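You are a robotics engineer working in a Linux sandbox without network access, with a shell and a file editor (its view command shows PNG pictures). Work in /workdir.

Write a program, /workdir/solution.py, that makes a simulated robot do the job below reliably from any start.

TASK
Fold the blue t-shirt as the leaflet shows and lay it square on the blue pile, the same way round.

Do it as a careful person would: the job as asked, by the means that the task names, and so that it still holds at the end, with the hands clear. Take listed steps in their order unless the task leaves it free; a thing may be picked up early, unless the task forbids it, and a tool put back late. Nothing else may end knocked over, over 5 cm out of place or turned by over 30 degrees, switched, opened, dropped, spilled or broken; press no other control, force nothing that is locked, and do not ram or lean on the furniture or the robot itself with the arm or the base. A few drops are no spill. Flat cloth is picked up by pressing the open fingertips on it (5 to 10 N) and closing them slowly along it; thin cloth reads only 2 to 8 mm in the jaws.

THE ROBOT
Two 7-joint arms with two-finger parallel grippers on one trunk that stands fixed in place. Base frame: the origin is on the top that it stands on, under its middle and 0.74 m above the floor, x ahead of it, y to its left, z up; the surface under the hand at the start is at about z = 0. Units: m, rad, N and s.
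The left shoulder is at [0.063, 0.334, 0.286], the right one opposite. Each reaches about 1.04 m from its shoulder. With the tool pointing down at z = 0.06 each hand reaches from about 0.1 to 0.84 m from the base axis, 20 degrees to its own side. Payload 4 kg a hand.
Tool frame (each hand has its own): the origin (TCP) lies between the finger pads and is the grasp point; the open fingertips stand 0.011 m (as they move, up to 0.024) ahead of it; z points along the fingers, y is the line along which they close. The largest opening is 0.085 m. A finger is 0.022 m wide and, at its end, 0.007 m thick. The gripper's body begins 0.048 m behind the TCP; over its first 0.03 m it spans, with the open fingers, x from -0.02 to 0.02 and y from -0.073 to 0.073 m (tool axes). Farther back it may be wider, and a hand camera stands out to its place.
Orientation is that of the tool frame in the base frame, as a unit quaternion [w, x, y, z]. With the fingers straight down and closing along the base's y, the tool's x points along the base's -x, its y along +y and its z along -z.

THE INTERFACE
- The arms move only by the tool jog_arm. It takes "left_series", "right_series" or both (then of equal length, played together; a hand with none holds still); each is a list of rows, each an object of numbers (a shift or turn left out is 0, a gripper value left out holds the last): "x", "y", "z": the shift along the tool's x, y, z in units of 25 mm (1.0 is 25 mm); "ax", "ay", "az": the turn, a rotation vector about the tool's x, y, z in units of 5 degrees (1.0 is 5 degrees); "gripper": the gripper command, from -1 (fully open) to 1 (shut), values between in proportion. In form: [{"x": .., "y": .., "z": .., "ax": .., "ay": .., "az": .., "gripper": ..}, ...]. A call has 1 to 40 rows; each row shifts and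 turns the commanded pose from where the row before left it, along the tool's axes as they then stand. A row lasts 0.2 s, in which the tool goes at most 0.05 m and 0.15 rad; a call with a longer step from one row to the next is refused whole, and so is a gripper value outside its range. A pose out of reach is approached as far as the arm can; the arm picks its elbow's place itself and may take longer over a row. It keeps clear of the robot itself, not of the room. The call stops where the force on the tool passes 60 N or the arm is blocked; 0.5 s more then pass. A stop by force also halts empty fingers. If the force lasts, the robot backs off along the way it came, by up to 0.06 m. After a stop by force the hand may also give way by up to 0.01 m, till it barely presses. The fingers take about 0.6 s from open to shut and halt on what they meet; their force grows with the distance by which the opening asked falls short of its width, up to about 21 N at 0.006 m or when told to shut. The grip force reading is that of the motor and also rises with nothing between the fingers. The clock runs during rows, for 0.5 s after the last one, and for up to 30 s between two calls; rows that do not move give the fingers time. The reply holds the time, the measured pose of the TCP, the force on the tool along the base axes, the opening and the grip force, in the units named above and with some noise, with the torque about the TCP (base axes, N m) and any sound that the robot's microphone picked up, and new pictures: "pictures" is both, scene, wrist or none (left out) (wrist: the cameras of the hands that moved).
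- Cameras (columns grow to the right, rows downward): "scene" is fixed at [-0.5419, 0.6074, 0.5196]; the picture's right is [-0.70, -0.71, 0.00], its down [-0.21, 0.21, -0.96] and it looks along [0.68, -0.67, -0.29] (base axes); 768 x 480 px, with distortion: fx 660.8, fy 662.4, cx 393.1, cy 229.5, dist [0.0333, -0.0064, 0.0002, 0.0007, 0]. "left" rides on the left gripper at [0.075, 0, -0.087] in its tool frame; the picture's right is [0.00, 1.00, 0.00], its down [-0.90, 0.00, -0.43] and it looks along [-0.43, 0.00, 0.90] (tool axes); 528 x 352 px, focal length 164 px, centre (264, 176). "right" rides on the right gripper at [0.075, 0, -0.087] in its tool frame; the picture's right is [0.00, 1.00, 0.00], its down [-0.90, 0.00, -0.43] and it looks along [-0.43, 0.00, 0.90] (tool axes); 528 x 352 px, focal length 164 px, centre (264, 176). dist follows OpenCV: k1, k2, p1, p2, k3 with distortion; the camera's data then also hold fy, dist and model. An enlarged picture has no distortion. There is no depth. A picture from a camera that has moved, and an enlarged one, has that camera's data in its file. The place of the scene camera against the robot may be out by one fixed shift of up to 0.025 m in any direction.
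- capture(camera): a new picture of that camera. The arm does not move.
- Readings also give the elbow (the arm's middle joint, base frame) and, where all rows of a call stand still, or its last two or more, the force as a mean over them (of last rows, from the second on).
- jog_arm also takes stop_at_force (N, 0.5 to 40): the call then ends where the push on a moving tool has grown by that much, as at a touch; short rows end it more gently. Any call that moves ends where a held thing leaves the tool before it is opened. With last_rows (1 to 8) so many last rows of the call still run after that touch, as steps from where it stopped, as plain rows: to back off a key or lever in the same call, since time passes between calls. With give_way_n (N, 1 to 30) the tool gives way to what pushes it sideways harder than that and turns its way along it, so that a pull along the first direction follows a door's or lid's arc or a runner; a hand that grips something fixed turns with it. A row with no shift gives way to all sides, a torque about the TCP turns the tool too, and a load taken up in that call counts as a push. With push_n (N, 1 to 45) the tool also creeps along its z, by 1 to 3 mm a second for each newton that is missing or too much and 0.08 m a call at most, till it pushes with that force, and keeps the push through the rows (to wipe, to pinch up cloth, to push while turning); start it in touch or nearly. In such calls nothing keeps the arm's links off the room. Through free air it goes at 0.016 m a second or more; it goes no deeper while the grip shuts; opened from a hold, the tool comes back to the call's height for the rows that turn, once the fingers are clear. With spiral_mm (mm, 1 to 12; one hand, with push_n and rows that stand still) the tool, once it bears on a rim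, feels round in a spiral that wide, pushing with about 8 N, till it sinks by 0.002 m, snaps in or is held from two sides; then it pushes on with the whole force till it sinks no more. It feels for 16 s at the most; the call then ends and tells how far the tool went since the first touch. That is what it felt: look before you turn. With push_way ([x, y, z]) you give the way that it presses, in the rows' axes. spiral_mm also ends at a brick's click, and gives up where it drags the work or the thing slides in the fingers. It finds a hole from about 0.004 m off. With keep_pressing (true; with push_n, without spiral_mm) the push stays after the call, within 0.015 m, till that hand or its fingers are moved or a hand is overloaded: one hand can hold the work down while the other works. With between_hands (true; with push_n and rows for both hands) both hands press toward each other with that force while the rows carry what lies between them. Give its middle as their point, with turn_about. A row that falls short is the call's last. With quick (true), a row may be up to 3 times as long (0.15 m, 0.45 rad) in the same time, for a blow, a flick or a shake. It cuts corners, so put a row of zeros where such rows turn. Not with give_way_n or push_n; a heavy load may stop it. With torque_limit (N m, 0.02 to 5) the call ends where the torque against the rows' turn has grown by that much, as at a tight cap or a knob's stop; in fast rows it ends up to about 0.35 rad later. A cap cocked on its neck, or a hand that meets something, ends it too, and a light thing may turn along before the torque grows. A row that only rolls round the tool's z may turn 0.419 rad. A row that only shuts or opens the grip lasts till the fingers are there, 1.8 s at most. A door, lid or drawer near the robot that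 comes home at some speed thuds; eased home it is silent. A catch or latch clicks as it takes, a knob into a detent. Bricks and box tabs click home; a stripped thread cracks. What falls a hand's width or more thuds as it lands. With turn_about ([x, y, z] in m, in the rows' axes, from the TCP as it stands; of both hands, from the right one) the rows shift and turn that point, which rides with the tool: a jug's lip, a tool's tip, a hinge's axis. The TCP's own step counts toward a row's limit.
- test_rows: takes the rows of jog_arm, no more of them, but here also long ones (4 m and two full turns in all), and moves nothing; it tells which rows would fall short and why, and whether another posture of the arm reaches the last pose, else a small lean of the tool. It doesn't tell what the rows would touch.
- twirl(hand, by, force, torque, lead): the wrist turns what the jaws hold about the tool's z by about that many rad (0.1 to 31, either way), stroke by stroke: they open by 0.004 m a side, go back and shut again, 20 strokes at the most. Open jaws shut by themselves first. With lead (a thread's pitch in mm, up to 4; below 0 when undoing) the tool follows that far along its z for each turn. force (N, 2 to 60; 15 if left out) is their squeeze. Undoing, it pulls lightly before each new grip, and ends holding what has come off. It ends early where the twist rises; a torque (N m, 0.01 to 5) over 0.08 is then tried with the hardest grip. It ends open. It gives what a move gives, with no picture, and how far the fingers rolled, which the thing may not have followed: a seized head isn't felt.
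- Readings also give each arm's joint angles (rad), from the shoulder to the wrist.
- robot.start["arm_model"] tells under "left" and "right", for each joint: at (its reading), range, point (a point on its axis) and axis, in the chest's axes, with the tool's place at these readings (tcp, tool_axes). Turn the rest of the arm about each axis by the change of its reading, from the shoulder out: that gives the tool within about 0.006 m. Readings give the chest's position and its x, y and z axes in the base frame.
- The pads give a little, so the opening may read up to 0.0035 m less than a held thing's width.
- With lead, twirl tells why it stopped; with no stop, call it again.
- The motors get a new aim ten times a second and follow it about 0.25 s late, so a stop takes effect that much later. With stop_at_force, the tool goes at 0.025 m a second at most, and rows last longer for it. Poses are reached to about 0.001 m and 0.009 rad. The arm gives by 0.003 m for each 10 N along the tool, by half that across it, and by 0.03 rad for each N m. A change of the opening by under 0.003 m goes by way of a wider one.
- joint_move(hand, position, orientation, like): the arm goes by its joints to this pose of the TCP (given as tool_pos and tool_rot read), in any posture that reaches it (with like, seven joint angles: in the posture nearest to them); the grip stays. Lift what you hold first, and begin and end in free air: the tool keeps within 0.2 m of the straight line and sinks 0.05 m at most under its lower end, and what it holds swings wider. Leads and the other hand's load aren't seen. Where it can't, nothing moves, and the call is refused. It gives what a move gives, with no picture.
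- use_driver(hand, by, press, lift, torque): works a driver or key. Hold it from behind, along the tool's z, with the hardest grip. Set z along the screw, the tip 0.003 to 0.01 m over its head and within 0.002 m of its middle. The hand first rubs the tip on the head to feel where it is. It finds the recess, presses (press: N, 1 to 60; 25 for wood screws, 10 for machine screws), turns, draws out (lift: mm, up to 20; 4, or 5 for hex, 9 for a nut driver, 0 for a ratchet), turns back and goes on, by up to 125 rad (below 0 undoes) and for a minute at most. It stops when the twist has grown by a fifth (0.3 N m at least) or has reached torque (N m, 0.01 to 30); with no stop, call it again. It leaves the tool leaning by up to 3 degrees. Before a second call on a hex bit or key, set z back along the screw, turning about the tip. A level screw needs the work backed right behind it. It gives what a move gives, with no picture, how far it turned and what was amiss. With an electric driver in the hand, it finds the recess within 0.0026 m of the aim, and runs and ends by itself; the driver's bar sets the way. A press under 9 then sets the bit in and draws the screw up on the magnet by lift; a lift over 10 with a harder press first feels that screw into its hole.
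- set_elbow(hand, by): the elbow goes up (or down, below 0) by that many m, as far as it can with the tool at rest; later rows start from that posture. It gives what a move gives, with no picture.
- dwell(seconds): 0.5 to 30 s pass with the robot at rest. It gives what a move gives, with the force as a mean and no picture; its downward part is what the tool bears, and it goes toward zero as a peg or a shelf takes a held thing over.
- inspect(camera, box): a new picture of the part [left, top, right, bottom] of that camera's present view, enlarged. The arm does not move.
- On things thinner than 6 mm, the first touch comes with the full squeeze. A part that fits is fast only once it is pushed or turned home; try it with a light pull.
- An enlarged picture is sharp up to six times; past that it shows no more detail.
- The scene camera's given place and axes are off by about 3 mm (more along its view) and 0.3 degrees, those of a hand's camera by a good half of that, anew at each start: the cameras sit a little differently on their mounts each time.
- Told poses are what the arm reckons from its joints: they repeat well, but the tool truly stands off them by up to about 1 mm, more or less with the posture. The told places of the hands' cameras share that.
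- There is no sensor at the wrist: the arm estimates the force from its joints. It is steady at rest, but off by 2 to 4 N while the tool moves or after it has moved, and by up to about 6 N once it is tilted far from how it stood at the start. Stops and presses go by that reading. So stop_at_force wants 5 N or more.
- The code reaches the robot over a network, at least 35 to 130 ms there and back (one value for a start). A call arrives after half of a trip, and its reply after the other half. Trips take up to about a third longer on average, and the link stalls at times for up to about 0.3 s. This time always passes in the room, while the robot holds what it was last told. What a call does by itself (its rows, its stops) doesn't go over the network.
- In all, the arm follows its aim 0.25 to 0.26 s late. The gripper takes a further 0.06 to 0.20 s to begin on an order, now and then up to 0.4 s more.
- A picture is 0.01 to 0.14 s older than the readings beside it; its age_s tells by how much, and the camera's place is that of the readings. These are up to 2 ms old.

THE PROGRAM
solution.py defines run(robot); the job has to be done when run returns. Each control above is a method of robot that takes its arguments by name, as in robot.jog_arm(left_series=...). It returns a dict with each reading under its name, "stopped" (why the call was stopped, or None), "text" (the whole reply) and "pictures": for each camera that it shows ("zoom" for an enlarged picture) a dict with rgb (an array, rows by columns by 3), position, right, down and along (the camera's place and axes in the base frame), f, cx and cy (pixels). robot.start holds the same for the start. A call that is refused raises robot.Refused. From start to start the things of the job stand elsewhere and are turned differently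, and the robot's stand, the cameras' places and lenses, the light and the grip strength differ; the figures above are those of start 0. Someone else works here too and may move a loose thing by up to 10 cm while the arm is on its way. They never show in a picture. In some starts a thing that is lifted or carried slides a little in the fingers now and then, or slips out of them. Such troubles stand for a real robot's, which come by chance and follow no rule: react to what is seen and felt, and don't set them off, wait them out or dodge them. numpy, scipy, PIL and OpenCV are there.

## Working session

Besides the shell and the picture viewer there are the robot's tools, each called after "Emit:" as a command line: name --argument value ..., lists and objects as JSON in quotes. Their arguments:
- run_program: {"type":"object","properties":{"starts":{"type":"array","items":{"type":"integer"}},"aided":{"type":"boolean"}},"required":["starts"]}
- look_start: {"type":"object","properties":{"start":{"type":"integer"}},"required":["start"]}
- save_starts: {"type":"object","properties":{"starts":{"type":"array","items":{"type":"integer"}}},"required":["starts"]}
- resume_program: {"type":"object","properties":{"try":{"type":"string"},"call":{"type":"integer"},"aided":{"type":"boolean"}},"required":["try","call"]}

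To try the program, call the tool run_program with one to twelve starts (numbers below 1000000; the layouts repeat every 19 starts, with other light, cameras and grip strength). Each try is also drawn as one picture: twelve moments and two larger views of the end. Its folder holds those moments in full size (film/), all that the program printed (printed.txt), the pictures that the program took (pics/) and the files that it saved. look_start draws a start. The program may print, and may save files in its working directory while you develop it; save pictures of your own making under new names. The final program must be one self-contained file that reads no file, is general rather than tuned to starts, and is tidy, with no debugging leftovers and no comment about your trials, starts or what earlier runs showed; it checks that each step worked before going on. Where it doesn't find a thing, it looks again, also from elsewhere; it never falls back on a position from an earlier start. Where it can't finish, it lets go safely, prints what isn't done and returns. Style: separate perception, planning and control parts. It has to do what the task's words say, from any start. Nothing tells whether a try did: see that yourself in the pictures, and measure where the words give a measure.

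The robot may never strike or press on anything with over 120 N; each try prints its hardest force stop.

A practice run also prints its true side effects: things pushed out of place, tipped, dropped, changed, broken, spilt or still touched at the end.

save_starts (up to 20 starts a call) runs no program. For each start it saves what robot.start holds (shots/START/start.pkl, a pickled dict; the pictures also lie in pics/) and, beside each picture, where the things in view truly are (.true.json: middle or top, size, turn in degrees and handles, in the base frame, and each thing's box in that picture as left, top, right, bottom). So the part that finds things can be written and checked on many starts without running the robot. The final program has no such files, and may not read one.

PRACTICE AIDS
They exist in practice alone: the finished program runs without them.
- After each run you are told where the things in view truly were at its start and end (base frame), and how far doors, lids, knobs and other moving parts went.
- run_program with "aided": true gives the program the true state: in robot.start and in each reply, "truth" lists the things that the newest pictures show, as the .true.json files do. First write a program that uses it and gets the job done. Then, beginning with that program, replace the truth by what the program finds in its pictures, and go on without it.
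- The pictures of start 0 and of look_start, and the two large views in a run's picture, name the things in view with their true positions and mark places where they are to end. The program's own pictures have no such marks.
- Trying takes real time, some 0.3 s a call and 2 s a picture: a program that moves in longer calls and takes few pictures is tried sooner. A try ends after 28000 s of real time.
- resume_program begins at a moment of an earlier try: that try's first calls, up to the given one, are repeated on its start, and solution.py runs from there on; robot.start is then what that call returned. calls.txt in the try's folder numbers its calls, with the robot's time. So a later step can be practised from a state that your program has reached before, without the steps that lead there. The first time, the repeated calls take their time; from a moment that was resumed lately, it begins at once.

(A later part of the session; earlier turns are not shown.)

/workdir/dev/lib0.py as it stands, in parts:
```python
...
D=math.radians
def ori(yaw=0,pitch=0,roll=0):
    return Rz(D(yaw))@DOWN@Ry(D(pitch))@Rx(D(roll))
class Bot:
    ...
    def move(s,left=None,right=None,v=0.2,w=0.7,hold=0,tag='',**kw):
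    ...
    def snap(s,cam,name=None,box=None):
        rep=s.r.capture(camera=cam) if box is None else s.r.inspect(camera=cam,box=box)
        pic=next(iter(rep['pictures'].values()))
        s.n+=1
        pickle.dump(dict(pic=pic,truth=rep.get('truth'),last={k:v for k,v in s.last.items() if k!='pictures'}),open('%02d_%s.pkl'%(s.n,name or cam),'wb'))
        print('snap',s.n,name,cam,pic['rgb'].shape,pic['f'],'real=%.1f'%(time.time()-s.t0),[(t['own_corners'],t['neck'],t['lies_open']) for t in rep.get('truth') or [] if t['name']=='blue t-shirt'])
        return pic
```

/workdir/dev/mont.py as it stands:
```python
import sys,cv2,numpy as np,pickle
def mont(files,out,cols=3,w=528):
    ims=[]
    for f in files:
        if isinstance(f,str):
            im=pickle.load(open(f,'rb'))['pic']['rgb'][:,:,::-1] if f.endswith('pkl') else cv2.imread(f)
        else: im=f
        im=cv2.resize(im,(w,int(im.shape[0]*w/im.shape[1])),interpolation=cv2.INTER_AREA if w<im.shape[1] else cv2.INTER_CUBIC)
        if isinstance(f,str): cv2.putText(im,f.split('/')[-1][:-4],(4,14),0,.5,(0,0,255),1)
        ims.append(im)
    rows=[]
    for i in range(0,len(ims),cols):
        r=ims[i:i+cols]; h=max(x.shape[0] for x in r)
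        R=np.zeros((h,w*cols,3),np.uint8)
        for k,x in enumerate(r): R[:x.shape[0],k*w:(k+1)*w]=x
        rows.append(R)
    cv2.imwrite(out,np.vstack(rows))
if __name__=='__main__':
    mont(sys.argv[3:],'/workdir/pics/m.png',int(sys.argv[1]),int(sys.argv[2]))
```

View /workdir/pics/m.png

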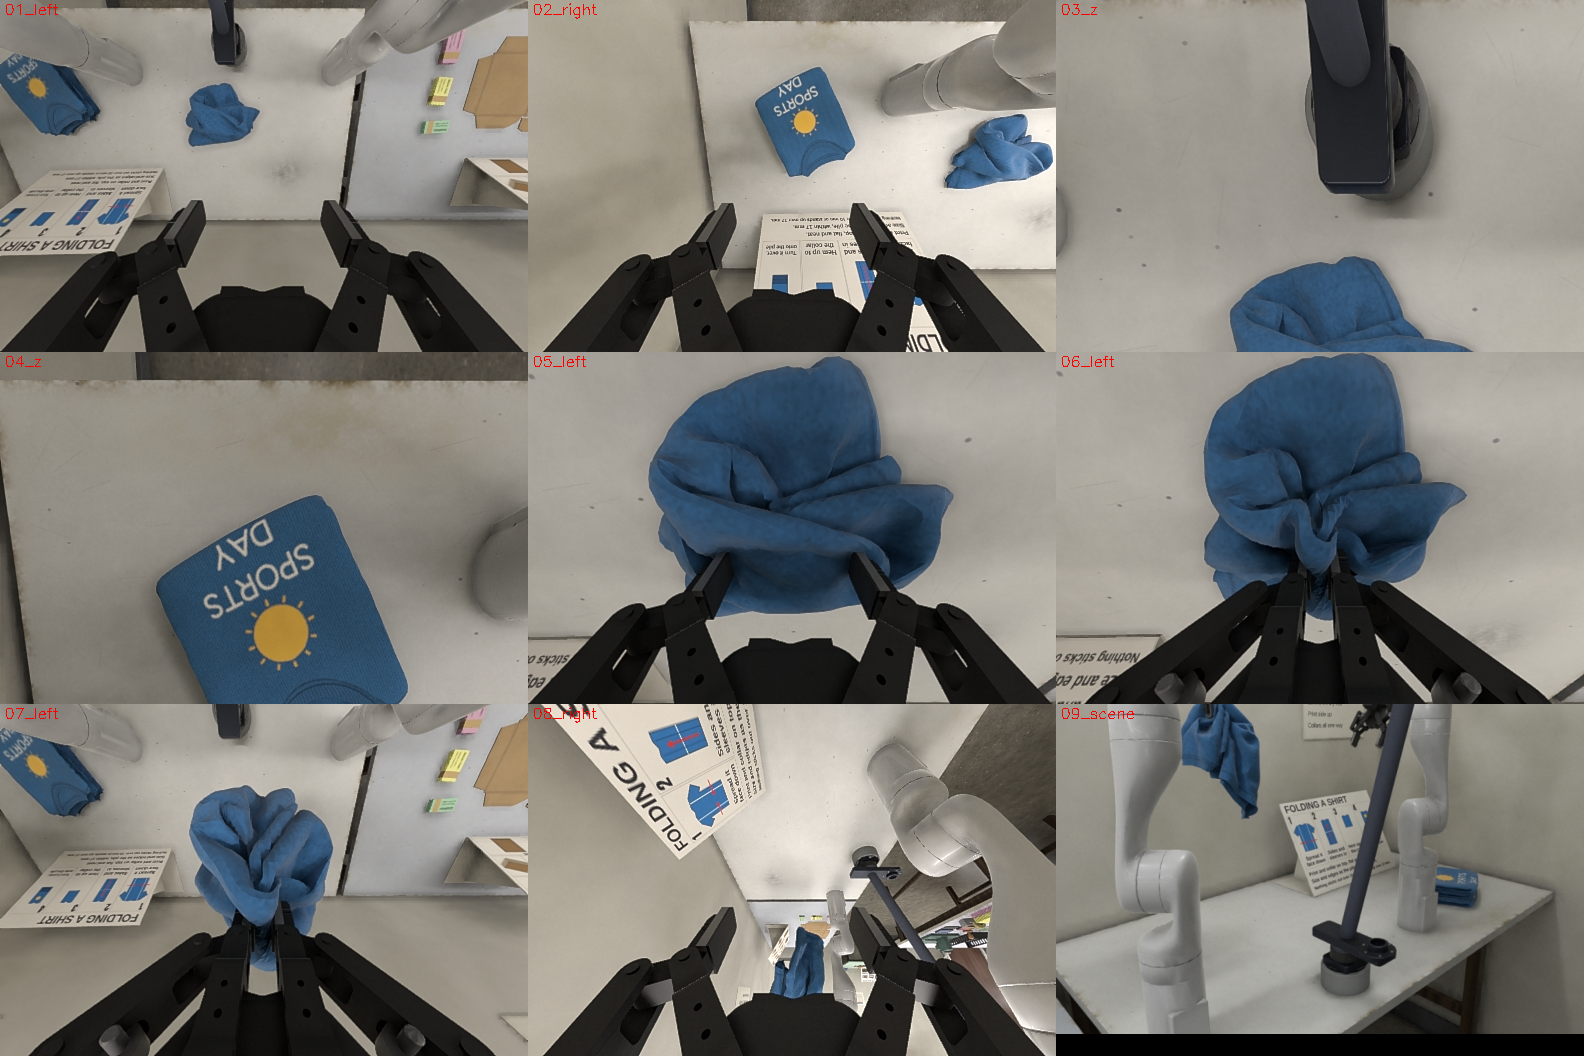

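```bash
cd /workdir; python3 -c "
import importlib
for m in ['numba','torch','sklearn','skimage','matplotlib','mujoco','cffi','jax']:
    try: importlib.import_module(m); print(m,'ok')
    except Exception as e: print(m,'no')
"; cat > dev/top.py <<'EOF'
import numpy as np,cv2,pickle
def project(pic,P):
    d=np.asarray(P,float)-pic['position']
    z=d@pic['along']; zz=np.where(z>1e-3,z,np.nan)
    x=d@pic['right']/zz; y=d@pic['down']/zz
    if 'dist' in pic:
        k1,k2,p1,p2,k3=pic['dist']; r=x*x+y*y; r=np.where(r>1.2,np.nan,r)
        s=1+k1*r+k2*r*r+k3*r**3
        x,y=x*s+2*p1*x*y+p2*(r+2*x*x),y*s+p1*(r+2*y*y)+2*p2*x*y
    return np.stack([pic['cx']+pic['f']*x,pic['cy']+pic.get('fy',pic['f'])*y],-1)
def top(pic,x0=-.3,x1=1.0,y0=-.9,y1=.7,res=.004,z=0):
    xs=np.arange(x1,x0,-res); ys=np.arange(y1,y0,-res)
    X,Y=np.meshgrid(xs,ys,indexing='ij')
    uv=np.nan_to_num(project(pic,np.stack([X,Y,X*0+z],-1)),nan=-9).astype(np.float32)
    return cv2.remap(pic['rgb'][:,:,::-1],uv[...,0]-.5,uv[...,1]-.5,cv2.INTER_LINEAR)
if __name__=='__main__':
    from mont import mont
    ims=[]
    for s in range(19):
        d=pickle.load(open(f'/workdir/shots/{s}/start.pkl','rb'))['pictures']
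        im=top(d['scene'])
        p=dict(d['left']);p['rgb']=p['rgb'][:198]; a=top(p); m=a.sum(2)>0; im[m]=a[m]
        px=lambda x,y:(int((.7-y)/.004),int((1-x)/.004))
        for c in[(0,0),(.06,.33),(.06,-.33)]: cv2.circle(im,px(*c),12,(0,0,255),1)
        for x in np.arange(-.2,1,.2):
            for y in np.arange(-.8,.7,.2): cv2.circle(im,px(x,y),1,(0,255,255),-1)
        cv2.putText(im,str(s),(5,25),0,.8,(0,0,255),2); ims.append(im)
    mont(ims,'/workdir/pics/m.png',5,400)
EOF
cd dev; python3 top.py
```

```text
numba no
torch no
sklearn no
skimage no
matplotlib no
mujoco ok
cffi no
jax no
```

View /workdir/pics/m.png

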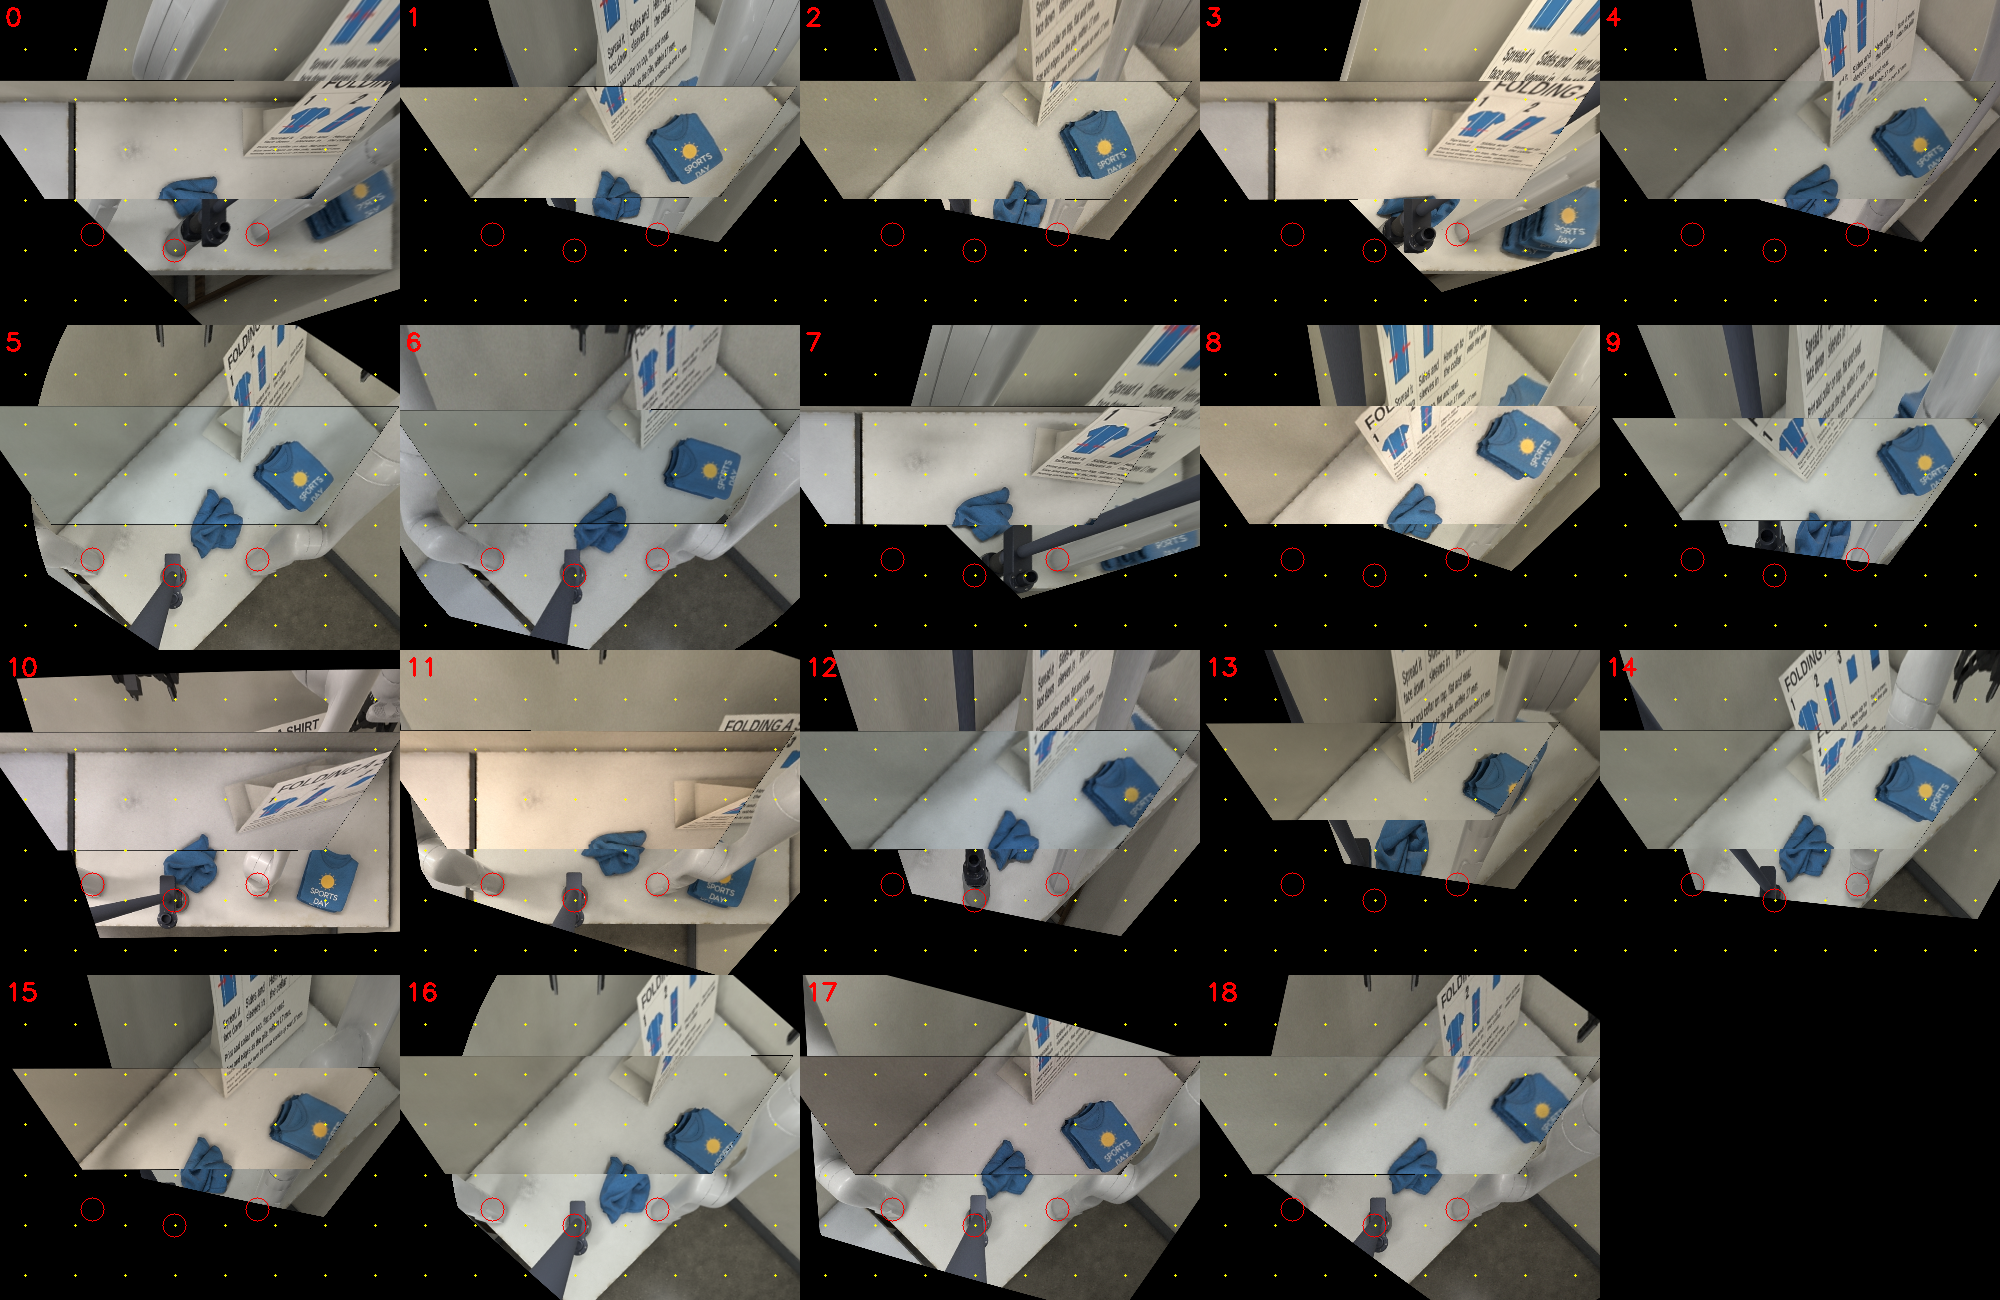

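```bash
cd /workdir; cat > dev/kin.py <<'EOF'
import sys; sys.path.insert(0,'/workdir/dev')
from lib0 import *
st=pickle.load(open('/workdir/shots/0/start.pkl','rb'))
def rod(a,t):
    return cv2.Rodrigues(a*t)[0]
class Kin:
    def __init__(s,h,st=st):
        m=st['arm_model'][h]; c=np.array(st['chest position'])
        s.at=np.array(m['at']); s.lo,s.hi=np.array(m['range']).T
        s.pt=np.array(m['point'])+c; s.ax=np.array(m['axis']); s.ax/=np.linalg.norm(s.ax,axis=1)[:,None]
        s.tcp=np.array(m['tcp'])+c; s.R=np.array(m['tool_axes']).T
    def fk(s,q):
        R=np.eye(3);t=np.zeros(3);P=[];A=[]
        for i in range(7):
            P.append(R@s.pt[i]+t);A.append(R@s.ax[i])
            R=R@rod(s.ax[i],q[i]-s.at[i]); t=P[-1]-R@s.pt[i]
        return R@s.tcp+t,R@s.R,np.array(P),np.array(A)
    def ik(s,p,R,q,it=30):
        q=np.array(q,float)
        for _ in range(it):
            p0,R0,P,A=s.fk(q)
            e=np.r_[p-p0,.3*cv2.Rodrigues(R@R0.T)[0].ravel()]
            if np.linalg.norm(e)<3e-4: break
            J=np.vstack([np.cross(A,p0-P).T,.3*A.T])
            for k in range(3):
                dq=J.T@np.linalg.solve(J@J.T+1e-4*np.eye(6),e)
                bad=(q+dq>s.hi)&(q>=s.hi-1e-6)|(q+dq<s.lo)&(q<=s.lo+1e-6)
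                if not bad.any(): break
                J[:,bad]=0
            q=np.clip(q+dq*min(1,.3/np.abs(dq).max()),s.lo,s.hi)
        return q,np.linalg.norm(e)
    def path(s,wps,q=None):
        q=s.at if q is None else q
        for p,R in wps:
            p=np.array(p);p0,R0,_,_=s.fk(q);rv=Rot.from_matrix(R0.T@R).as_rotvec();w=0
            for t in np.linspace(0,1,25)[1:]:
                q,e=s.ik(p0+(p-p0)*t,R0@rod(rv,t),q);w=max(w,e)
            P=s.fk(q)[2]
            print(p,'worst %.3f end %.3f'%(w,e),q.round(2),'elbow',P[3].round(2),'wrist',P[5].round(2))
        return q
if __name__=='__main__':
    L=Kin('left');R=Kin('right')
    for k in(L,R):
        p,Rr,P,A=k.fk(np.zeros(7));print(p.round(4),Rr.round(2),P.round(4),A.round(2),sep='\n')
    L.path([([.22,-.05,.05],ori(0,0)),([.3,-.03,.6],ori(-55,-45)),([.3,-.03,.85],ori(-55,-80)),([.3,-.03,.85],ori(-55,-60)),([.3,-.03,.7],ori(-55,-30))])
    R.path([([.2,-.2,.6],ori(50,-60)),([.3,-.03,.6],ori(50,-60)),([.3,-.03,.6],ori(50,-90)),([.2,-.15,.6],ori(50,-90)),([.3,-.03,.3],ori(90,-90)),([.3,-.25,.3],ori(90,-90))])
EOF
python3 dev/kin.py
```

```text
[0.0597 0.3285 1.3304]
[[-1. -0. -0.]
 [ 0. -1.  0.]
 [-0.  0.  1.]]
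[[0.0598 0.3298 0.1575]
 [0.0598 0.3352 0.2858]
 [0.0598 0.3416 0.4962]
 [0.0597 0.3351 0.7066]
 [0.0597 0.3288 0.9151]
 [0.0597 0.3286 1.0209]
 [0.0597 0.3284 1.1884]]
[[ 0.  0. -1.]
 [-0.  1.  0.]
 [-0. -0.  1.]
 [ 0.  1. -0.]
 [-0. -0.  1.]
 [ 0.  1.  0.]
 [-0.  0.  1.]]
[ 0.0599 -0.3289  1.3304]
[[-1. -0.  0.]
 [ 0. -1.  0.]
 [ 0.  0.  1.]]
[[ 0.0598 -0.3302  0.1575]
 [ 0.0598 -0.3356  0.2858]
 [ 0.0598 -0.3419  0.4963]
 [ 0.0598 -0.3356  0.7066]
 [ 0.0598 -0.3292  0.9149]
 [ 0.0598 -0.329   1.0209]
 [ 0.0598 -0.3289  1.1884]]
[[ 0.  0.  1.]
 [-0.  1.  0.]
 [ 0. -0. -1.]
 [-0.  1. -0.]
 [-0. -0. -1.]
 [ 0.  1. -0.]
 [-0. -0. -1.]]
[ 0.22 -0.05  0.05] worst 0.000 end 0.000 [ 1.13  0.63 -0.06  1.96  0.06  0.56  1.91] elbow [0.17 0.11 0.63] wrist [ 0.22 -0.05  0.36]
[ 0.3  -0.03  0.6 ] worst 0.000 end 0.000 [ 1.18 -0.19  0.12  1.37  0.09  1.18  3.05] elbow [0.03 0.4  0.7 ] wrist [0.17 0.15 0.82]
[ 0.3  -0.03  0.85] worst 0.000 end 0.000 [ 1.17 -0.26  0.07  1.09  0.18  0.92  3.02] elbow [0.02 0.43 0.69] wrist [0.13 0.22 0.9 ]
[ 0.3  -0.03  0.85] worst 0.011 end 0.011 [ 3.05 -0.1   1.67  0.42  0.42  1.64  3.05] elbow [0.1  0.32 0.7 ] wrist [0.14 0.2  0.99]
[ 0.3  -0.03  0.7 ] worst 0.046 end 0.046 [ 3.05 -0.22  1.5   0.62  0.53  1.86  2.92] elbow [0.15 0.33 0.7 ] wrist [0.2  0.15 0.95]
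[ 0.2 -0.2  0.6] worst 0.000 end 0.000 [-0.33 -0.71  0.27  1.77 -0.87  1.75 -2.03] elbow [-0.2  -0.25  0.61] wrist [ 0.03 -0.41  0.75]
[ 0.3  -0.03  0.6 ] worst 0.000 end 0.000 [-0.57 -0.64 -0.38  1.72 -1.11  1.38 -2.23] elbow [-0.16 -0.2   0.62] wrist [ 0.13 -0.24  0.75]
[ 0.3  -0.03  0.6 ] worst 0.000 end 0.000 [-0.47 -0.77 -0.31  2.27 -1.76  1.11 -1.63] elbow [-0.21 -0.2   0.59] wrist [ 0.1  -0.27  0.6 ]
[ 0.2  -0.15  0.6 ] worst 0.000 end 0.000 [-0.25 -0.96  0.3   2.28 -1.27  1.36 -1.79] elbow [-0.27 -0.25  0.53] wrist [ 0.   -0.39  0.6 ]
[ 0.3  -0.03  0.3 ] worst 0.037 end 0.000 [-2.76 -0.78 -2.42  2.52 -1.37  2.04  0.12] elbow [ 0.33 -0.2   0.58] wrist [ 0.3  -0.34  0.3 ]
[ 0.3  -0.25  0.3 ] worst 0.091 end 0.091 [-3.05 -0.64 -2.1   2.32 -0.83  2.04  0.06] elbow [ 0.31 -0.29  0.62] wrist [ 0.3  -0.49  0.38]
```

Emit:
run_program --starts '[0,5,8,16]' --aided true

```text
start 0: the program ran to its end; ended at 16 s after 9 calls; force stops 0; side effects: shirt is still touched; picture: runs/004_start0/film.png
truly, at the start (base frame, m): blue t-shirt middle [0.209, -0.053, 0.026], its own corners (two of the hem, then the upper outer ends) [[0.226, -0.061, 0.001], [0.197, -0.001, 0.001], [0.179, 0.037, 0.005], [0.268, -0.132, 0.001]], the middle of its top edge [0.219, 0.062, 0.001], 24% lying open; leaflet middle [0.479, -0.477, 0.133], turned -89.0 degrees; folded blue t-shirt middle [0.135, -0.567, 0.052], turned -64.0 degrees; folded blue t-shirt middle [0.145, -0.568, 0.031], turned -63.0 degrees; folded blue t-shirt middle [0.138, -0.566, 0.01], turned -66.0 degrees
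truly, at the end (base frame, m): blue t-shirt middle [0.328, -0.07, 0.809], its own corners (two of the hem, then the upper outer ends) [[0.361, -0.154, 0.707], [0.355, -0.128, 0.681], [0.303, -0.07, 0.749], [0.415, -0.078, 0.832]], the middle of its top edge [0.346, -0.058, 0.722], 10% lying open
Wed Dec 23 13:24:48 2026
 t=4.8 real=3.7 None ([0.28, 0.0002, 0.4807], [0.1, 0.2, 0.3], 0.0851, 0.1) ([0.3193, -0.3996, 0.4798], [1.6, 0.9, -0.8], 0.0851, 0.0)
     q [1.169, 0.229, 0.279, 1.042, -0.066, 1.878, 0.056] [-0.237, -0.084, 0.023, 1.384, 0.003, 1.84, 0.007]
snap 1 None left (352, 528, 3) 164.1 real=5.8 [([[0.226, -0.061, 0.001], [0.197, -0.001, 0.001], [0.179, 0.037, 0.005], [0.268, -0.132, 0.001]], [0.219, 0.062, 0.001], 0.24)]
snap 2 None right (352, 528, 3) 164.1 real=6.5 [([[0.226, -0.061, 0.001], [0.197, -0.001, 0.001], [0.179, 0.037, 0.005], [0.268, -0.132, 0.001]], [0.219, 0.062, 0.001], 0.24)]
 t=8.0 real=9.7 None ([0.2081, -0.0528, 0.1493], [-1.6, 0.0, 0.8], 0.0851, 0.0) ([0.2016, -0.1897, 0.6505], [2.5, 2.0, -1.3], 0.0851, 0.0)
     q [1.302, 0.433, 0.143, 1.868, -0.08, 0.852, 0.014] [0.176, -0.86, 0.276, 1.84, -0.796, 1.276, 0.855]
 t=11.7 real=33.4 None ([0.2095, -0.0527, 0.0548], [-0.4, 0.1, 0.7], 0.0112, 21.1) ([0.2019, -0.1896, 0.6504], [2.6, 2.1, -1.9], 0.0851, 0.0)
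     q [1.269, 0.614, 0.103, 1.958, -0.108, 0.578, 0.04] [0.176, -0.859, 0.276, 1.841, -0.796, 1.276, 0.855]
 t=15.9 real=70.6 None ([0.3018, -0.0283, 0.8498], [1.3, 1.1, -0.6], 0.0112, 20.5) ([0.2019, -0.1897, 0.6505], [2.9, 2.0, -1.6], 0.0851, 0.0)
     q [1.265, -0.26, 0.134, 1.089, 0.202, 0.925, -0.12] [0.176, -0.859, 0.276, 1.84, -0.796, 1.276, 0.855]
snap 3 None right (352, 528, 3) 164.1 real=72.2 [([[0.362, -0.155, 0.705], [0.355, -0.129, 0.679], [0.303, -0.072, 0.748], [0.418, -0.079, 0.834]], [0.344, -0.06, 0.722], 0.1)]
snap 4 None scene (480, 768, 3) 660.8 real=73.9 [([[0.361, -0.154, 0.706], [0.355, -0.127, 0.68], [0.303, -0.07, 0.748], [0.415, -0.078, 0.832]], [0.346, -0.058, 0.721], 0.1)]
Wed Dec 23 13:26:02 2026

start 5: the program ran to its end; ended at 17 s after 9 calls; force stops 0; side effects: shirt is still touched; picture: runs/004_start5/film.png
truly, at the start (base frame, m): blue t-shirt middle [0.215, -0.159, 0.026], its own corners (two of the hem, then the upper outer ends) [[0.23, -0.148, 0.001], [0.164, -0.141, 0.001], [0.122, -0.138, 0.005], [0.313, -0.149, 0.001]], the middle of its top edge [0.122, -0.091, 0.001], 24% lying open; folded blue t-shirt middle [0.399, -0.437, 0.052], turned -44.0 degrees; folded blue t-shirt middle [0.408, -0.428, 0.031], turned -43.0 degrees; folded blue t-shirt middle [0.4, -0.431, 0.01], turned -45.0 degrees; leaflet middle [0.679, -0.307, 0.133], turned -35.0 degrees
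truly, at the end (base frame, m): blue t-shirt middle [0.323, -0.072, 0.798], its own corners (two of the hem, then the upper outer ends) [[0.374, -0.124, 0.688], [0.345, -0.095, 0.663], [0.327, -0.082, 0.772], [0.411, -0.068, 0.777]], the middle of its top edge [0.272, -0.077, 0.717], 13% lying open
Wed Dec 23 13:24:47 2026
 t=4.8 real=2.8 None ([0.2797, 0.0003, 0.4804], [0.2, 0.6, 0.5], 0.0852, 0.1) ([0.3191, -0.4003, 0.4803], [0.5, 0.4, -0.9], 0.0852, 0.1)
   | head pan, tilt: [-0.588, 1.194]
     q [1.197, 0.227, 0.312, 1.047, -0.068, 1.874, 0.065] [0.161, -0.103, 0.361, 1.393, 0.042, 1.84, -0.044]
snap 1 None left (352, 528, 3) 164.1 real=4.3 [([[0.23, -0.148, 0.001], [0.164, -0.141, 0.001], [0.122, -0.138, 0.005], [0.313, -0.149, 0.001]], [0.122, -0.091, 0.001], 0.24)]
snap 2 None right (352, 528, 3) 164.1 real=5.6 [([[0.23, -0.148, 0.001], [0.164, -0.141, 0.001], [0.122, -0.138, 0.005], [0.313, -0.149, 0.001]], [0.122, -0.091, 0.001], 0.24)]
 t=8.1 real=8.5 None ([0.2132, -0.1597, 0.1506], [0.1, -1.0, 0.9], 0.0852, 0.0) ([0.2021, -0.19, 0.6509], [-2.5, 2.2, -4.0], 0.0852, 0.1)
   | head pan, tilt: [-0.588, 1.194]
     q [1.382, 0.63, 0.201, 1.503, -0.145, 1.028, -0.01] [0.614, -0.927, 0.162, 1.831, -0.377, 1.019, 0.431]
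 t=12.7 real=37.0 None ([0.216, -0.1595, 0.0556], [0.8, -0.6, 1.6], 0.0084, 40.0) ([0.2025, -0.19, 0.6507], [-2.0, 2.5, -3.9], 0.0852, 0.0)
   | head pan, tilt: [-0.588, 1.194]
     q [1.361, 0.768, 0.166, 1.599, -0.162, 0.787, 0.007] [0.614, -0.927, 0.162, 1.831, -0.377, 1.019, 0.431]
 t=17.0 real=76.3 None ([0.3041, -0.0312, 0.8492], [-0.1, -4.2, -2.7], 0.0084, 39.5) ([0.2026, -0.19, 0.6507], [-2.2, 2.0, -3.4], 0.0852, 0.0)
   | head pan, tilt: [-0.588, 1.194]
     q [1.354, -0.258, 0.183, 1.087, 0.253, 0.929, -0.15] [0.614, -0.927, 0.162, 1.831, -0.377, 1.019, 0.431]
snap 3 None right (352, 528, 3) 164.1 real=77.9 [([[0.373, -0.123, 0.688], [0.344, -0.096, 0.663], [0.327, -0.081, 0.772], [0.411, -0.068, 0.777]], [0.272, -0.076, 0.718], 0.13)]
snap 4 None scene (480, 768, 3) 323.9 real=79.9 [([[0.375, -0.123, 0.688], [0.346, -0.095, 0.663], [0.327, -0.081, 0.772], [0.411, -0.068, 0.778]], [0.272, -0.076, 0.717], 0.13)]
Wed Dec 23 13:26:07 2026

start 8: the program ran to its end; ended at 17 s after 9 calls; force stops 0; side effects: shirt is still touched; picture: runs/004_start8/film.png
truly, at the start (base frame, m): blue t-shirt middle [0.236, -0.145, 0.026], its own corners (two of the hem, then the upper outer ends) [[0.254, -0.14, 0.001], [0.192, -0.115, 0.001], [0.153, -0.1, 0.005], [0.333, -0.164, 0.001]], the middle of its top edge [0.166, -0.054, 0.001], 24% lying open; folded blue t-shirt middle [0.511, -0.522, 0.052], turned -33.0 degrees; folded blue t-shirt middle [0.516, -0.51, 0.031], turned -32.0 degrees; folded blue t-shirt middle [0.508, -0.511, 0.01], turned -35.0 degrees; leaflet middle [0.583, -0.173, 0.133], turned -47.0 degrees
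truly, at the end (base frame, m): blue t-shirt middle [0.326, -0.068, 0.798], its own corners (two of the hem, then the upper outer ends) [[0.397, -0.108, 0.69], [0.362, -0.083, 0.662], [0.317, -0.088, 0.777], [0.402, -0.057, 0.781]], the middle of its top edge [0.281, -0.068, 0.714], 12% lying open
Wed Dec 23 13:24:49 2026
 t=4.8 real=3.5 None ([0.28, -0.0004, 0.481], [2.6, -0.9, -1.7], 0.0852, 0.0) ([0.3194, -0.3993, 0.4797], [0.8, -1.5, 0.3], 0.0852, 0.0)
     q [1.192, 0.229, 0.311, 1.042, -0.075, 1.878, 0.066] [-0.159, -0.087, 0.093, 1.386, 0.009, 1.838, -0.002]
snap 1 None left (352, 528, 3) 164.1 real=5.1 [([[0.254, -0.14, 0.001], [0.192, -0.115, 0.001], [0.153, -0.1, 0.005], [0.333, -0.164, 0.001]], [0.166, -0.054, 0.001], 0.24)]
snap 2 None right (352, 528, 3) 164.1 real=6.3 [([[0.254, -0.14, 0.001], [0.192, -0.115, 0.001], [0.153, -0.1, 0.005], [0.333, -0.164, 0.001]], [0.166, -0.054, 0.001], 0.24)]
 t=8.0 real=9.1 None ([0.2356, -0.1435, 0.1491], [1.9, 1.4, -1.2], 0.0852, 0.1) ([0.2018, -0.1898, 0.6507], [-4.4, 0.4, 0.6], 0.0852, 0.2)
     q [1.328, 0.616, 0.183, 1.534, -0.12, 1.009, 0.019] [0.272, -0.876, 0.253, 1.836, -0.717, 1.21, 0.78]
 t=12.4 real=39.0 None ([0.237, -0.1448, 0.0557], [0.4, 1.5, 0.1], 0.0087, 42.1) ([0.2022, -0.1899, 0.6508], [-3.4, 0.6, 0.7], 0.0852, 0.0)
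     q [1.321, 0.761, 0.173, 1.616, -0.162, 0.784, 0.051] [0.272, -0.876, 0.253, 1.834, -0.717, 1.208, 0.778]
 t=17.3 real=82.2 None ([0.3019, -0.0295, 0.8481], [-0.4, -0.3, 0.8], 0.0087, 41.6) ([0.2022, -0.1899, 0.6507], [-3.5, 0.5, 0.5], 0.0852, 0.1)
     q [1.34, -0.271, 0.171, 1.108, 0.25, 0.913, -0.145] [0.272, -0.876, 0.253, 1.834, -0.717, 1.208, 0.778]
snap 3 None right (352, 528, 3) 164.1 real=83.5 [([[0.397, -0.108, 0.69], [0.361, -0.083, 0.662], [0.317, -0.088, 0.777], [0.402, -0.058, 0.78]], [0.28, -0.069, 0.714], 0.12)]
snap 4 None scene (480, 768, 3) 660.8 real=85.3 [([[0.397, -0.108, 0.69], [0.362, -0.083, 0.662], [0.317, -0.088, 0.777], [0.402, -0.057, 0.781]], [0.28, -0.068, 0.714], 0.12)]
Wed Dec 23 13:26:14 2026

start 16: the program ran to its end; ended at 18 s after 9 calls; force stops 0; side effects: shirt is still touched; picture: runs/004_start16/film.png
truly, at the start (base frame, m): blue t-shirt middle [0.147, -0.173, 0.026], its own corners (two of the hem, then the upper outer ends) [[0.162, -0.162, 0.001], [0.095, -0.159, 0.001], [0.053, -0.158, 0.005], [0.244, -0.158, 0.001]], the middle of its top edge [0.05, -0.111, 0.001], 24% lying open; folded blue t-shirt middle [0.336, -0.474, 0.052], turned -39.0 degrees; folded blue t-shirt middle [0.341, -0.462, 0.031], turned -38.0 degrees; folded blue t-shirt middle [0.335, -0.465, 0.01], turned -40.0 degrees; leaflet middle [0.701, -0.332, 0.133], turned -36.0 degrees
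truly, at the end (base frame, m): blue t-shirt middle [0.322, -0.08, 0.81], its own corners (two of the hem, then the upper outer ends) [[0.379, -0.139, 0.706], [0.336, -0.109, 0.738], [0.321, -0.109, 0.783], [0.385, -0.092, 0.756]], the middle of its top edge [0.279, -0.094, 0.725], 13% lying open
Wed Dec 23 13:24:48 2026
 t=4.8 real=3.4 None ([0.2799, 0.0, 0.4797], [0.5, 2.3, 0.9], 0.0851, 0.1) ([0.32, -0.3997, 0.4804], [-0.8, -1.5, 0.2], 0.0851, 0.0)
   | head pan, tilt: [-0.726, 1.18]
     q [1.176, 0.227, 0.286, 1.047, -0.066, 1.871, 0.056] [-0.11, -0.091, 0.134, 1.388, 0.012, 1.836, -0.012]
snap 1 None left (352, 528, 3) 164.1 real=4.5 [([[0.162, -0.162, 0.001], [0.095, -0.159, 0.001], [0.053, -0.158, 0.005], [0.244, -0.158, 0.001]], [0.05, -0.111, 0.001], 0.24)]
snap 2 None right (352, 528, 3) 164.1 real=5.8 [([[0.162, -0.162, 0.001], [0.095, -0.159, 0.001], [0.053, -0.158, 0.005], [0.244, -0.158, 0.001]], [0.05, -0.111, 0.001], 0.24)]
 t=8.0 real=8.8 None ([0.1453, -0.1716, 0.1494], [-0.6, 2.9, 1.8], 0.0851, 0.1) ([0.201, -0.1906, 0.6515], [0.8, -2.3, -3.1], 0.0851, 0.1)
   | head pan, tilt: [-0.726, 1.18]
     q [1.473, 0.621, 0.12, 1.518, -0.086, 1.011, -0.19] [0.33, -0.885, 0.241, 1.827, -0.665, 1.182, 0.724]
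 t=12.3 real=36.2 None ([0.1481, -0.1725, 0.0554], [-1.2, 2.5, -0.9], 0.0101, 23.3) ([0.2012, -0.1907, 0.6513], [0.7, -1.9, -3.4], 0.0851, 0.1)
   | head pan, tilt: [-0.726, 1.18]
     q [1.47, 0.764, 0.122, 1.602, -0.12, 0.787, -0.159] [0.33, -0.885, 0.243, 1.827, -0.665, 1.18, 0.724]
 t=17.4 real=80.7 None ([0.2998, -0.0314, 0.8492], [-0.3, 1.0, 3.0], 0.0101, 22.3) ([0.2012, -0.1907, 0.6513], [0.1, -0.1, -2.1], 0.0851, 0.0)
   | head pan, tilt: [-0.726, 1.18]
     q [1.325, -0.262, 0.152, 1.093, 0.253, 0.925, -0.147] [0.33, -0.885, 0.243, 1.827, -0.665, 1.18, 0.724]
snap 3 None right (352, 528, 3) 164.1 real=82.7 [([[0.379, -0.144, 0.707], [0.335, -0.11, 0.738], [0.321, -0.109, 0.783], [0.385, -0.092, 0.756]], [0.279, -0.094, 0.725], 0.13)]
snap 4 None scene (480, 768, 3) 320.7 real=84.3 [([[0.379, -0.14, 0.706], [0.336, -0.109, 0.738], [0.321, -0.109, 0.783], [0.385, -0.091, 0.756]], [0.279, -0.094, 0.725], 0.13)]
Wed Dec 23 13:26:12 2026
```

```bash
cd /workdir; tail -4 /tmp/load.txt; python3 dev/mont.py 3 528 runs/004_start{0,5,8,16}/0[123]*.pkl
```

```text
13:26:39
0.01 0.03 0.01 1/129 1249
13:26:49
0.00 0.03 0.00 1/127 1252
```

View /workdir/pics/m.png

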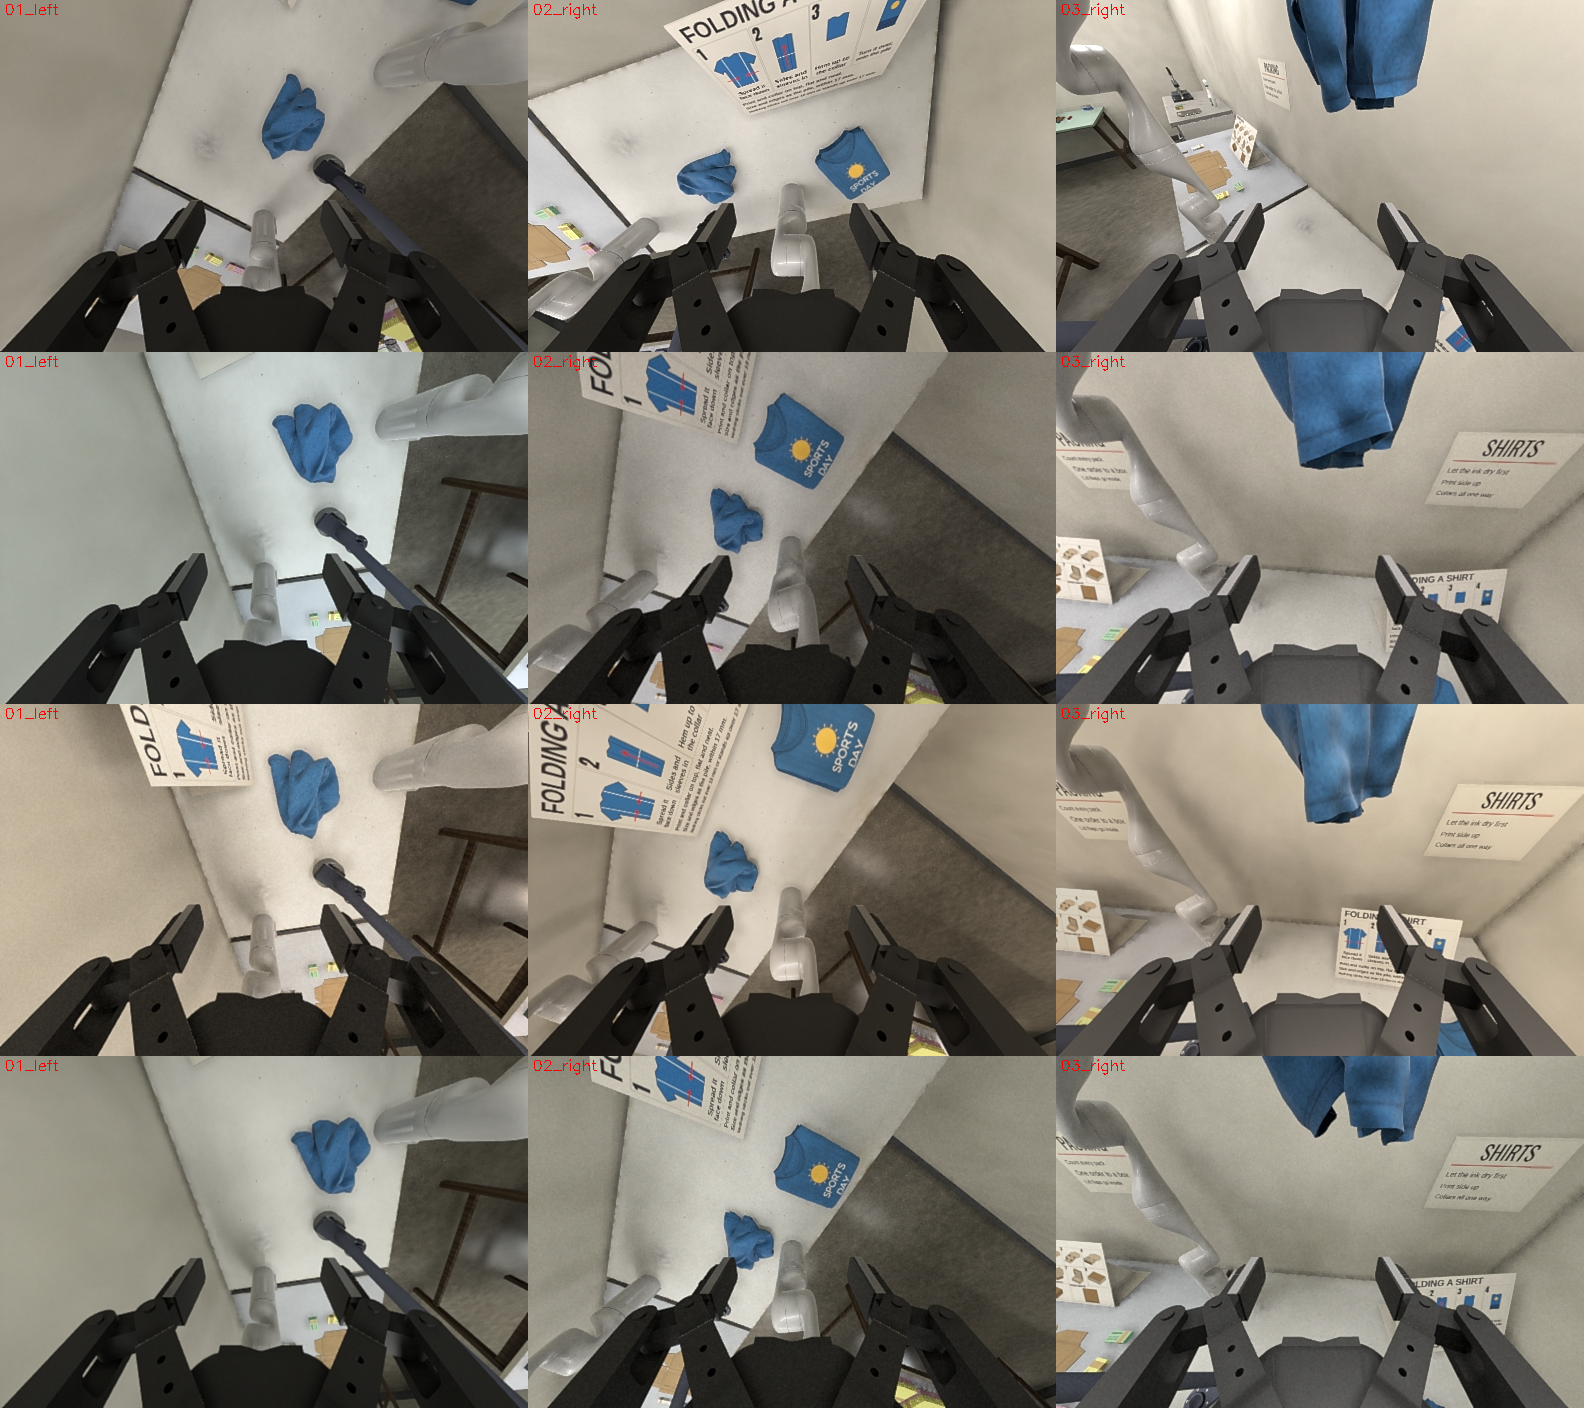

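```bash
cd /workdir; cat >> dev/lib0.py <<'EOF'
def print(*a):
    with open('log.txt','a') as f: f.write(' '.join(str(x) for x in a)+'\n')
def hv(az): return np.array([math.cos(D(az)),math.sin(D(az)),0])
Z=np.array([0,0,1.])
EOF
sed -i 's/^from lib0 import \*/from lib0 import *\ndel print/' dev/kin.py
cat > dev/e1.py <<'EOF'
def run(robot):
    b=Bot(robot)
    b.move(left=[([.35,0,.42],aim(-120)),([.28,.0,.48],aim(-56))],right=[([.36,-.5,.42],aim(-100)),([.32,-.4,.48],aim(-15))],w=.74)
    b.snap('left');b.snap('right')
    c=shirt(b)['centre']
    b.move(left=[([c[0],c[1],.15],aim(-65))],right=[([.17,-.22,.62],aim(51,80))],v=.24,w=.74)
    b.move(left=[([c[0],c[1],.055],None),(None,None,0)],v=.12)
    b.move(left=[([.26,-.05,.35],aim(-60,20)),([.28,.05,.85],aim(-52,70))],v=.24,hold=3)
    b.snap('right')
    oc=np.array(shirt(b,('right','left'))['own_corners']); i=int(oc[1,2]<oc[0,2]); p=oc[i]+.014*Z
    b.move(right=[(p-.08*hv(51),aim(51,90)),(p,None),(p+.001*Z,None,0,5)],v=.15)
    b.snap('right')
    b.move(left=[([.28,.08,.75],None),([.17,.2,.62],aim(-52,85),.085)],right=[([.3,-.05,.8],aim(51,80)),([.3,-.03,.85],aim(51,70))],v=.2,hold=8)
    b.snap('left');b.snap('scene');b.snap('right')
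    b.move(left=[([.3,.25,.55],aim(-90,85))],v=.24); b.snap('left')
    b.move(left=[([.42,.2,.55],aim(-115,75))],v=.24); b.snap('left')
    t=shirt(b,('left','right'));oc=np.array(t['own_corners']); p=oc[1-i]+.012*Z
    print(t)
    b.move(left=[(p-.12*hv(-70),aim(-70,80))],v=.24); b.snap('left')
    b.move(left=[(p,None),(p+.001*Z,None,0,5)],v=.12); b.snap('left')
    b.move(left=[([.3,.12+.05,.6],aim(-40,40))],right=[([.3,-.12+.05,.6],aim(40,40))],v=.15,hold=3)
    b.snap('left');b.snap('scene');b.snap('right')
EOF
cat dev/lib0.py dev/e1.py > solution.py
```

```text
(no output)
```

Emit:
run_program --starts '[0,3,7,11]' --aided true

```text
start 0: the program ran to its end; ended at 42 s after 28 calls; force stops 0; side effects: shirt is still touched; picture: runs/005_start0/film.png
truly, at the start (base frame, m): blue t-shirt middle [0.209, -0.053, 0.026], its own corners (two of the hem, then the upper outer ends) [[0.226, -0.061, 0.001], [0.197, -0.001, 0.001], [0.179, 0.037, 0.005], [0.268, -0.132, 0.001]], the middle of its top edge [0.219, 0.062, 0.001], 24% lying open; leaflet middle [0.479, -0.477, 0.133], turned -89.0 degrees; folded blue t-shirt middle [0.135, -0.567, 0.052], turned -64.0 degrees; folded blue t-shirt middle [0.145, -0.568, 0.031], turned -63.0 degrees; folded blue t-shirt middle [0.138, -0.566, 0.01], turned -66.0 degrees
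truly, at the end (base frame, m): blue t-shirt middle [0.306, -0.006, 0.591], its own corners (two of the hem, then the upper outer ends) [[0.303, -0.041, 0.776], [0.304, -0.038, 0.747], [0.323, -0.066, 0.48], [0.376, -0.009, 0.475]], the middle of its top edge [0.264, 0.023, 0.387], 10% lying open

start 3: the program ran to its end; ended at 43 s after 28 calls; force stops 0; side effects: shirt is still touched; picture: runs/005_start3/film.png
truly, at the start (base frame, m): blue t-shirt middle [0.137, -0.124, 0.026], its own corners (two of the hem, then the upper outer ends) [[0.153, -0.133, 0.001], [0.128, -0.071, 0.001], [0.111, -0.033, 0.005], [0.192, -0.206, 0.001]], the middle of its top edge [0.153, -0.01, 0.001], 24% lying open; leaflet middle [0.447, -0.425, 0.133], turned -97.0 degrees
truly, at the end (base frame, m): blue t-shirt middle [0.309, 0.001, 0.582], its own corners (two of the hem, then the upper outer ends) [[0.301, -0.043, 0.768], [0.311, -0.032, 0.74], [0.387, 0.024, 0.464], [0.363, 0.042, 0.462]], the middle of its top edge [0.275, 0.006, 0.376], 9% lying open

start 7: the program ran to its end; ended at 39 s after 28 calls; force stops 0; side effects: shirt is still touched; picture: runs/005_start7/film.png
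truly, at the start (base frame, m): blue t-shirt middle [0.242, -0.038, 0.026], its own corners (two of the hem, then the upper outer ends) [[0.26, -0.043, 0.001], [0.22, 0.011, 0.001], [0.195, 0.044, 0.005], [0.315, -0.105, 0.001]], the middle of its top edge [0.23, 0.076, 0.001], 24% lying open; leaflet middle [0.466, -0.44, 0.133], turned -97.0 degrees; folded blue t-shirt middle [0.132, -0.539, 0.052], turned -75.0 degrees; folded blue t-shirt middle [0.143, -0.536, 0.031], turned -74.0 degrees; folded blue t-shirt middle [0.136, -0.53, 0.01], turned -76.0 degrees
truly, at the end (base frame, m): blue t-shirt middle [0.313, -0.006, 0.562], its own corners (two of the hem, then the upper outer ends) [[0.299, -0.043, 0.776], [0.31, -0.029, 0.735], [0.298, -0.052, 0.448], [0.378, -0.027, 0.451]], the middle of its top edge [0.274, 0.027, 0.353], 11% lying open

start 11: the program ran to its end; ended at 40 s after 28 calls; force stops 0; side effects: shirt is still touched; picture: runs/005_start11/film.png
truly, at the start (base frame, m): blue t-shirt middle [0.193, -0.165, 0.026], its own corners (two of the hem, then the upper outer ends) [[0.21, -0.173, 0.001], [0.183, -0.112, 0.001], [0.165, -0.074, 0.005], [0.251, -0.245, 0.001]], the middle of its top edge [0.206, -0.05, 0.001], 24% lying open; leaflet middle [0.387, -0.605, 0.133], turned -89.0 degrees; folded blue t-shirt middle [0.086, -0.551, 0.052], turned -109.0 degrees; folded blue t-shirt middle [0.094, -0.558, 0.031], turned -108.0 degrees; folded blue t-shirt middle [0.089, -0.549, 0.01], turned -110.0 degrees
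truly, at the end (base frame, m): blue t-shirt middle [0.311, -0.01, 0.563], its own corners (two of the hem, then the upper outer ends) [[0.299, -0.037, 0.789], [0.313, -0.031, 0.751], [0.378, -0.034, 0.451], [0.311, 0.035, 0.438]], the middle of its top edge [0.296, -0.025, 0.354], 11% lying open
```

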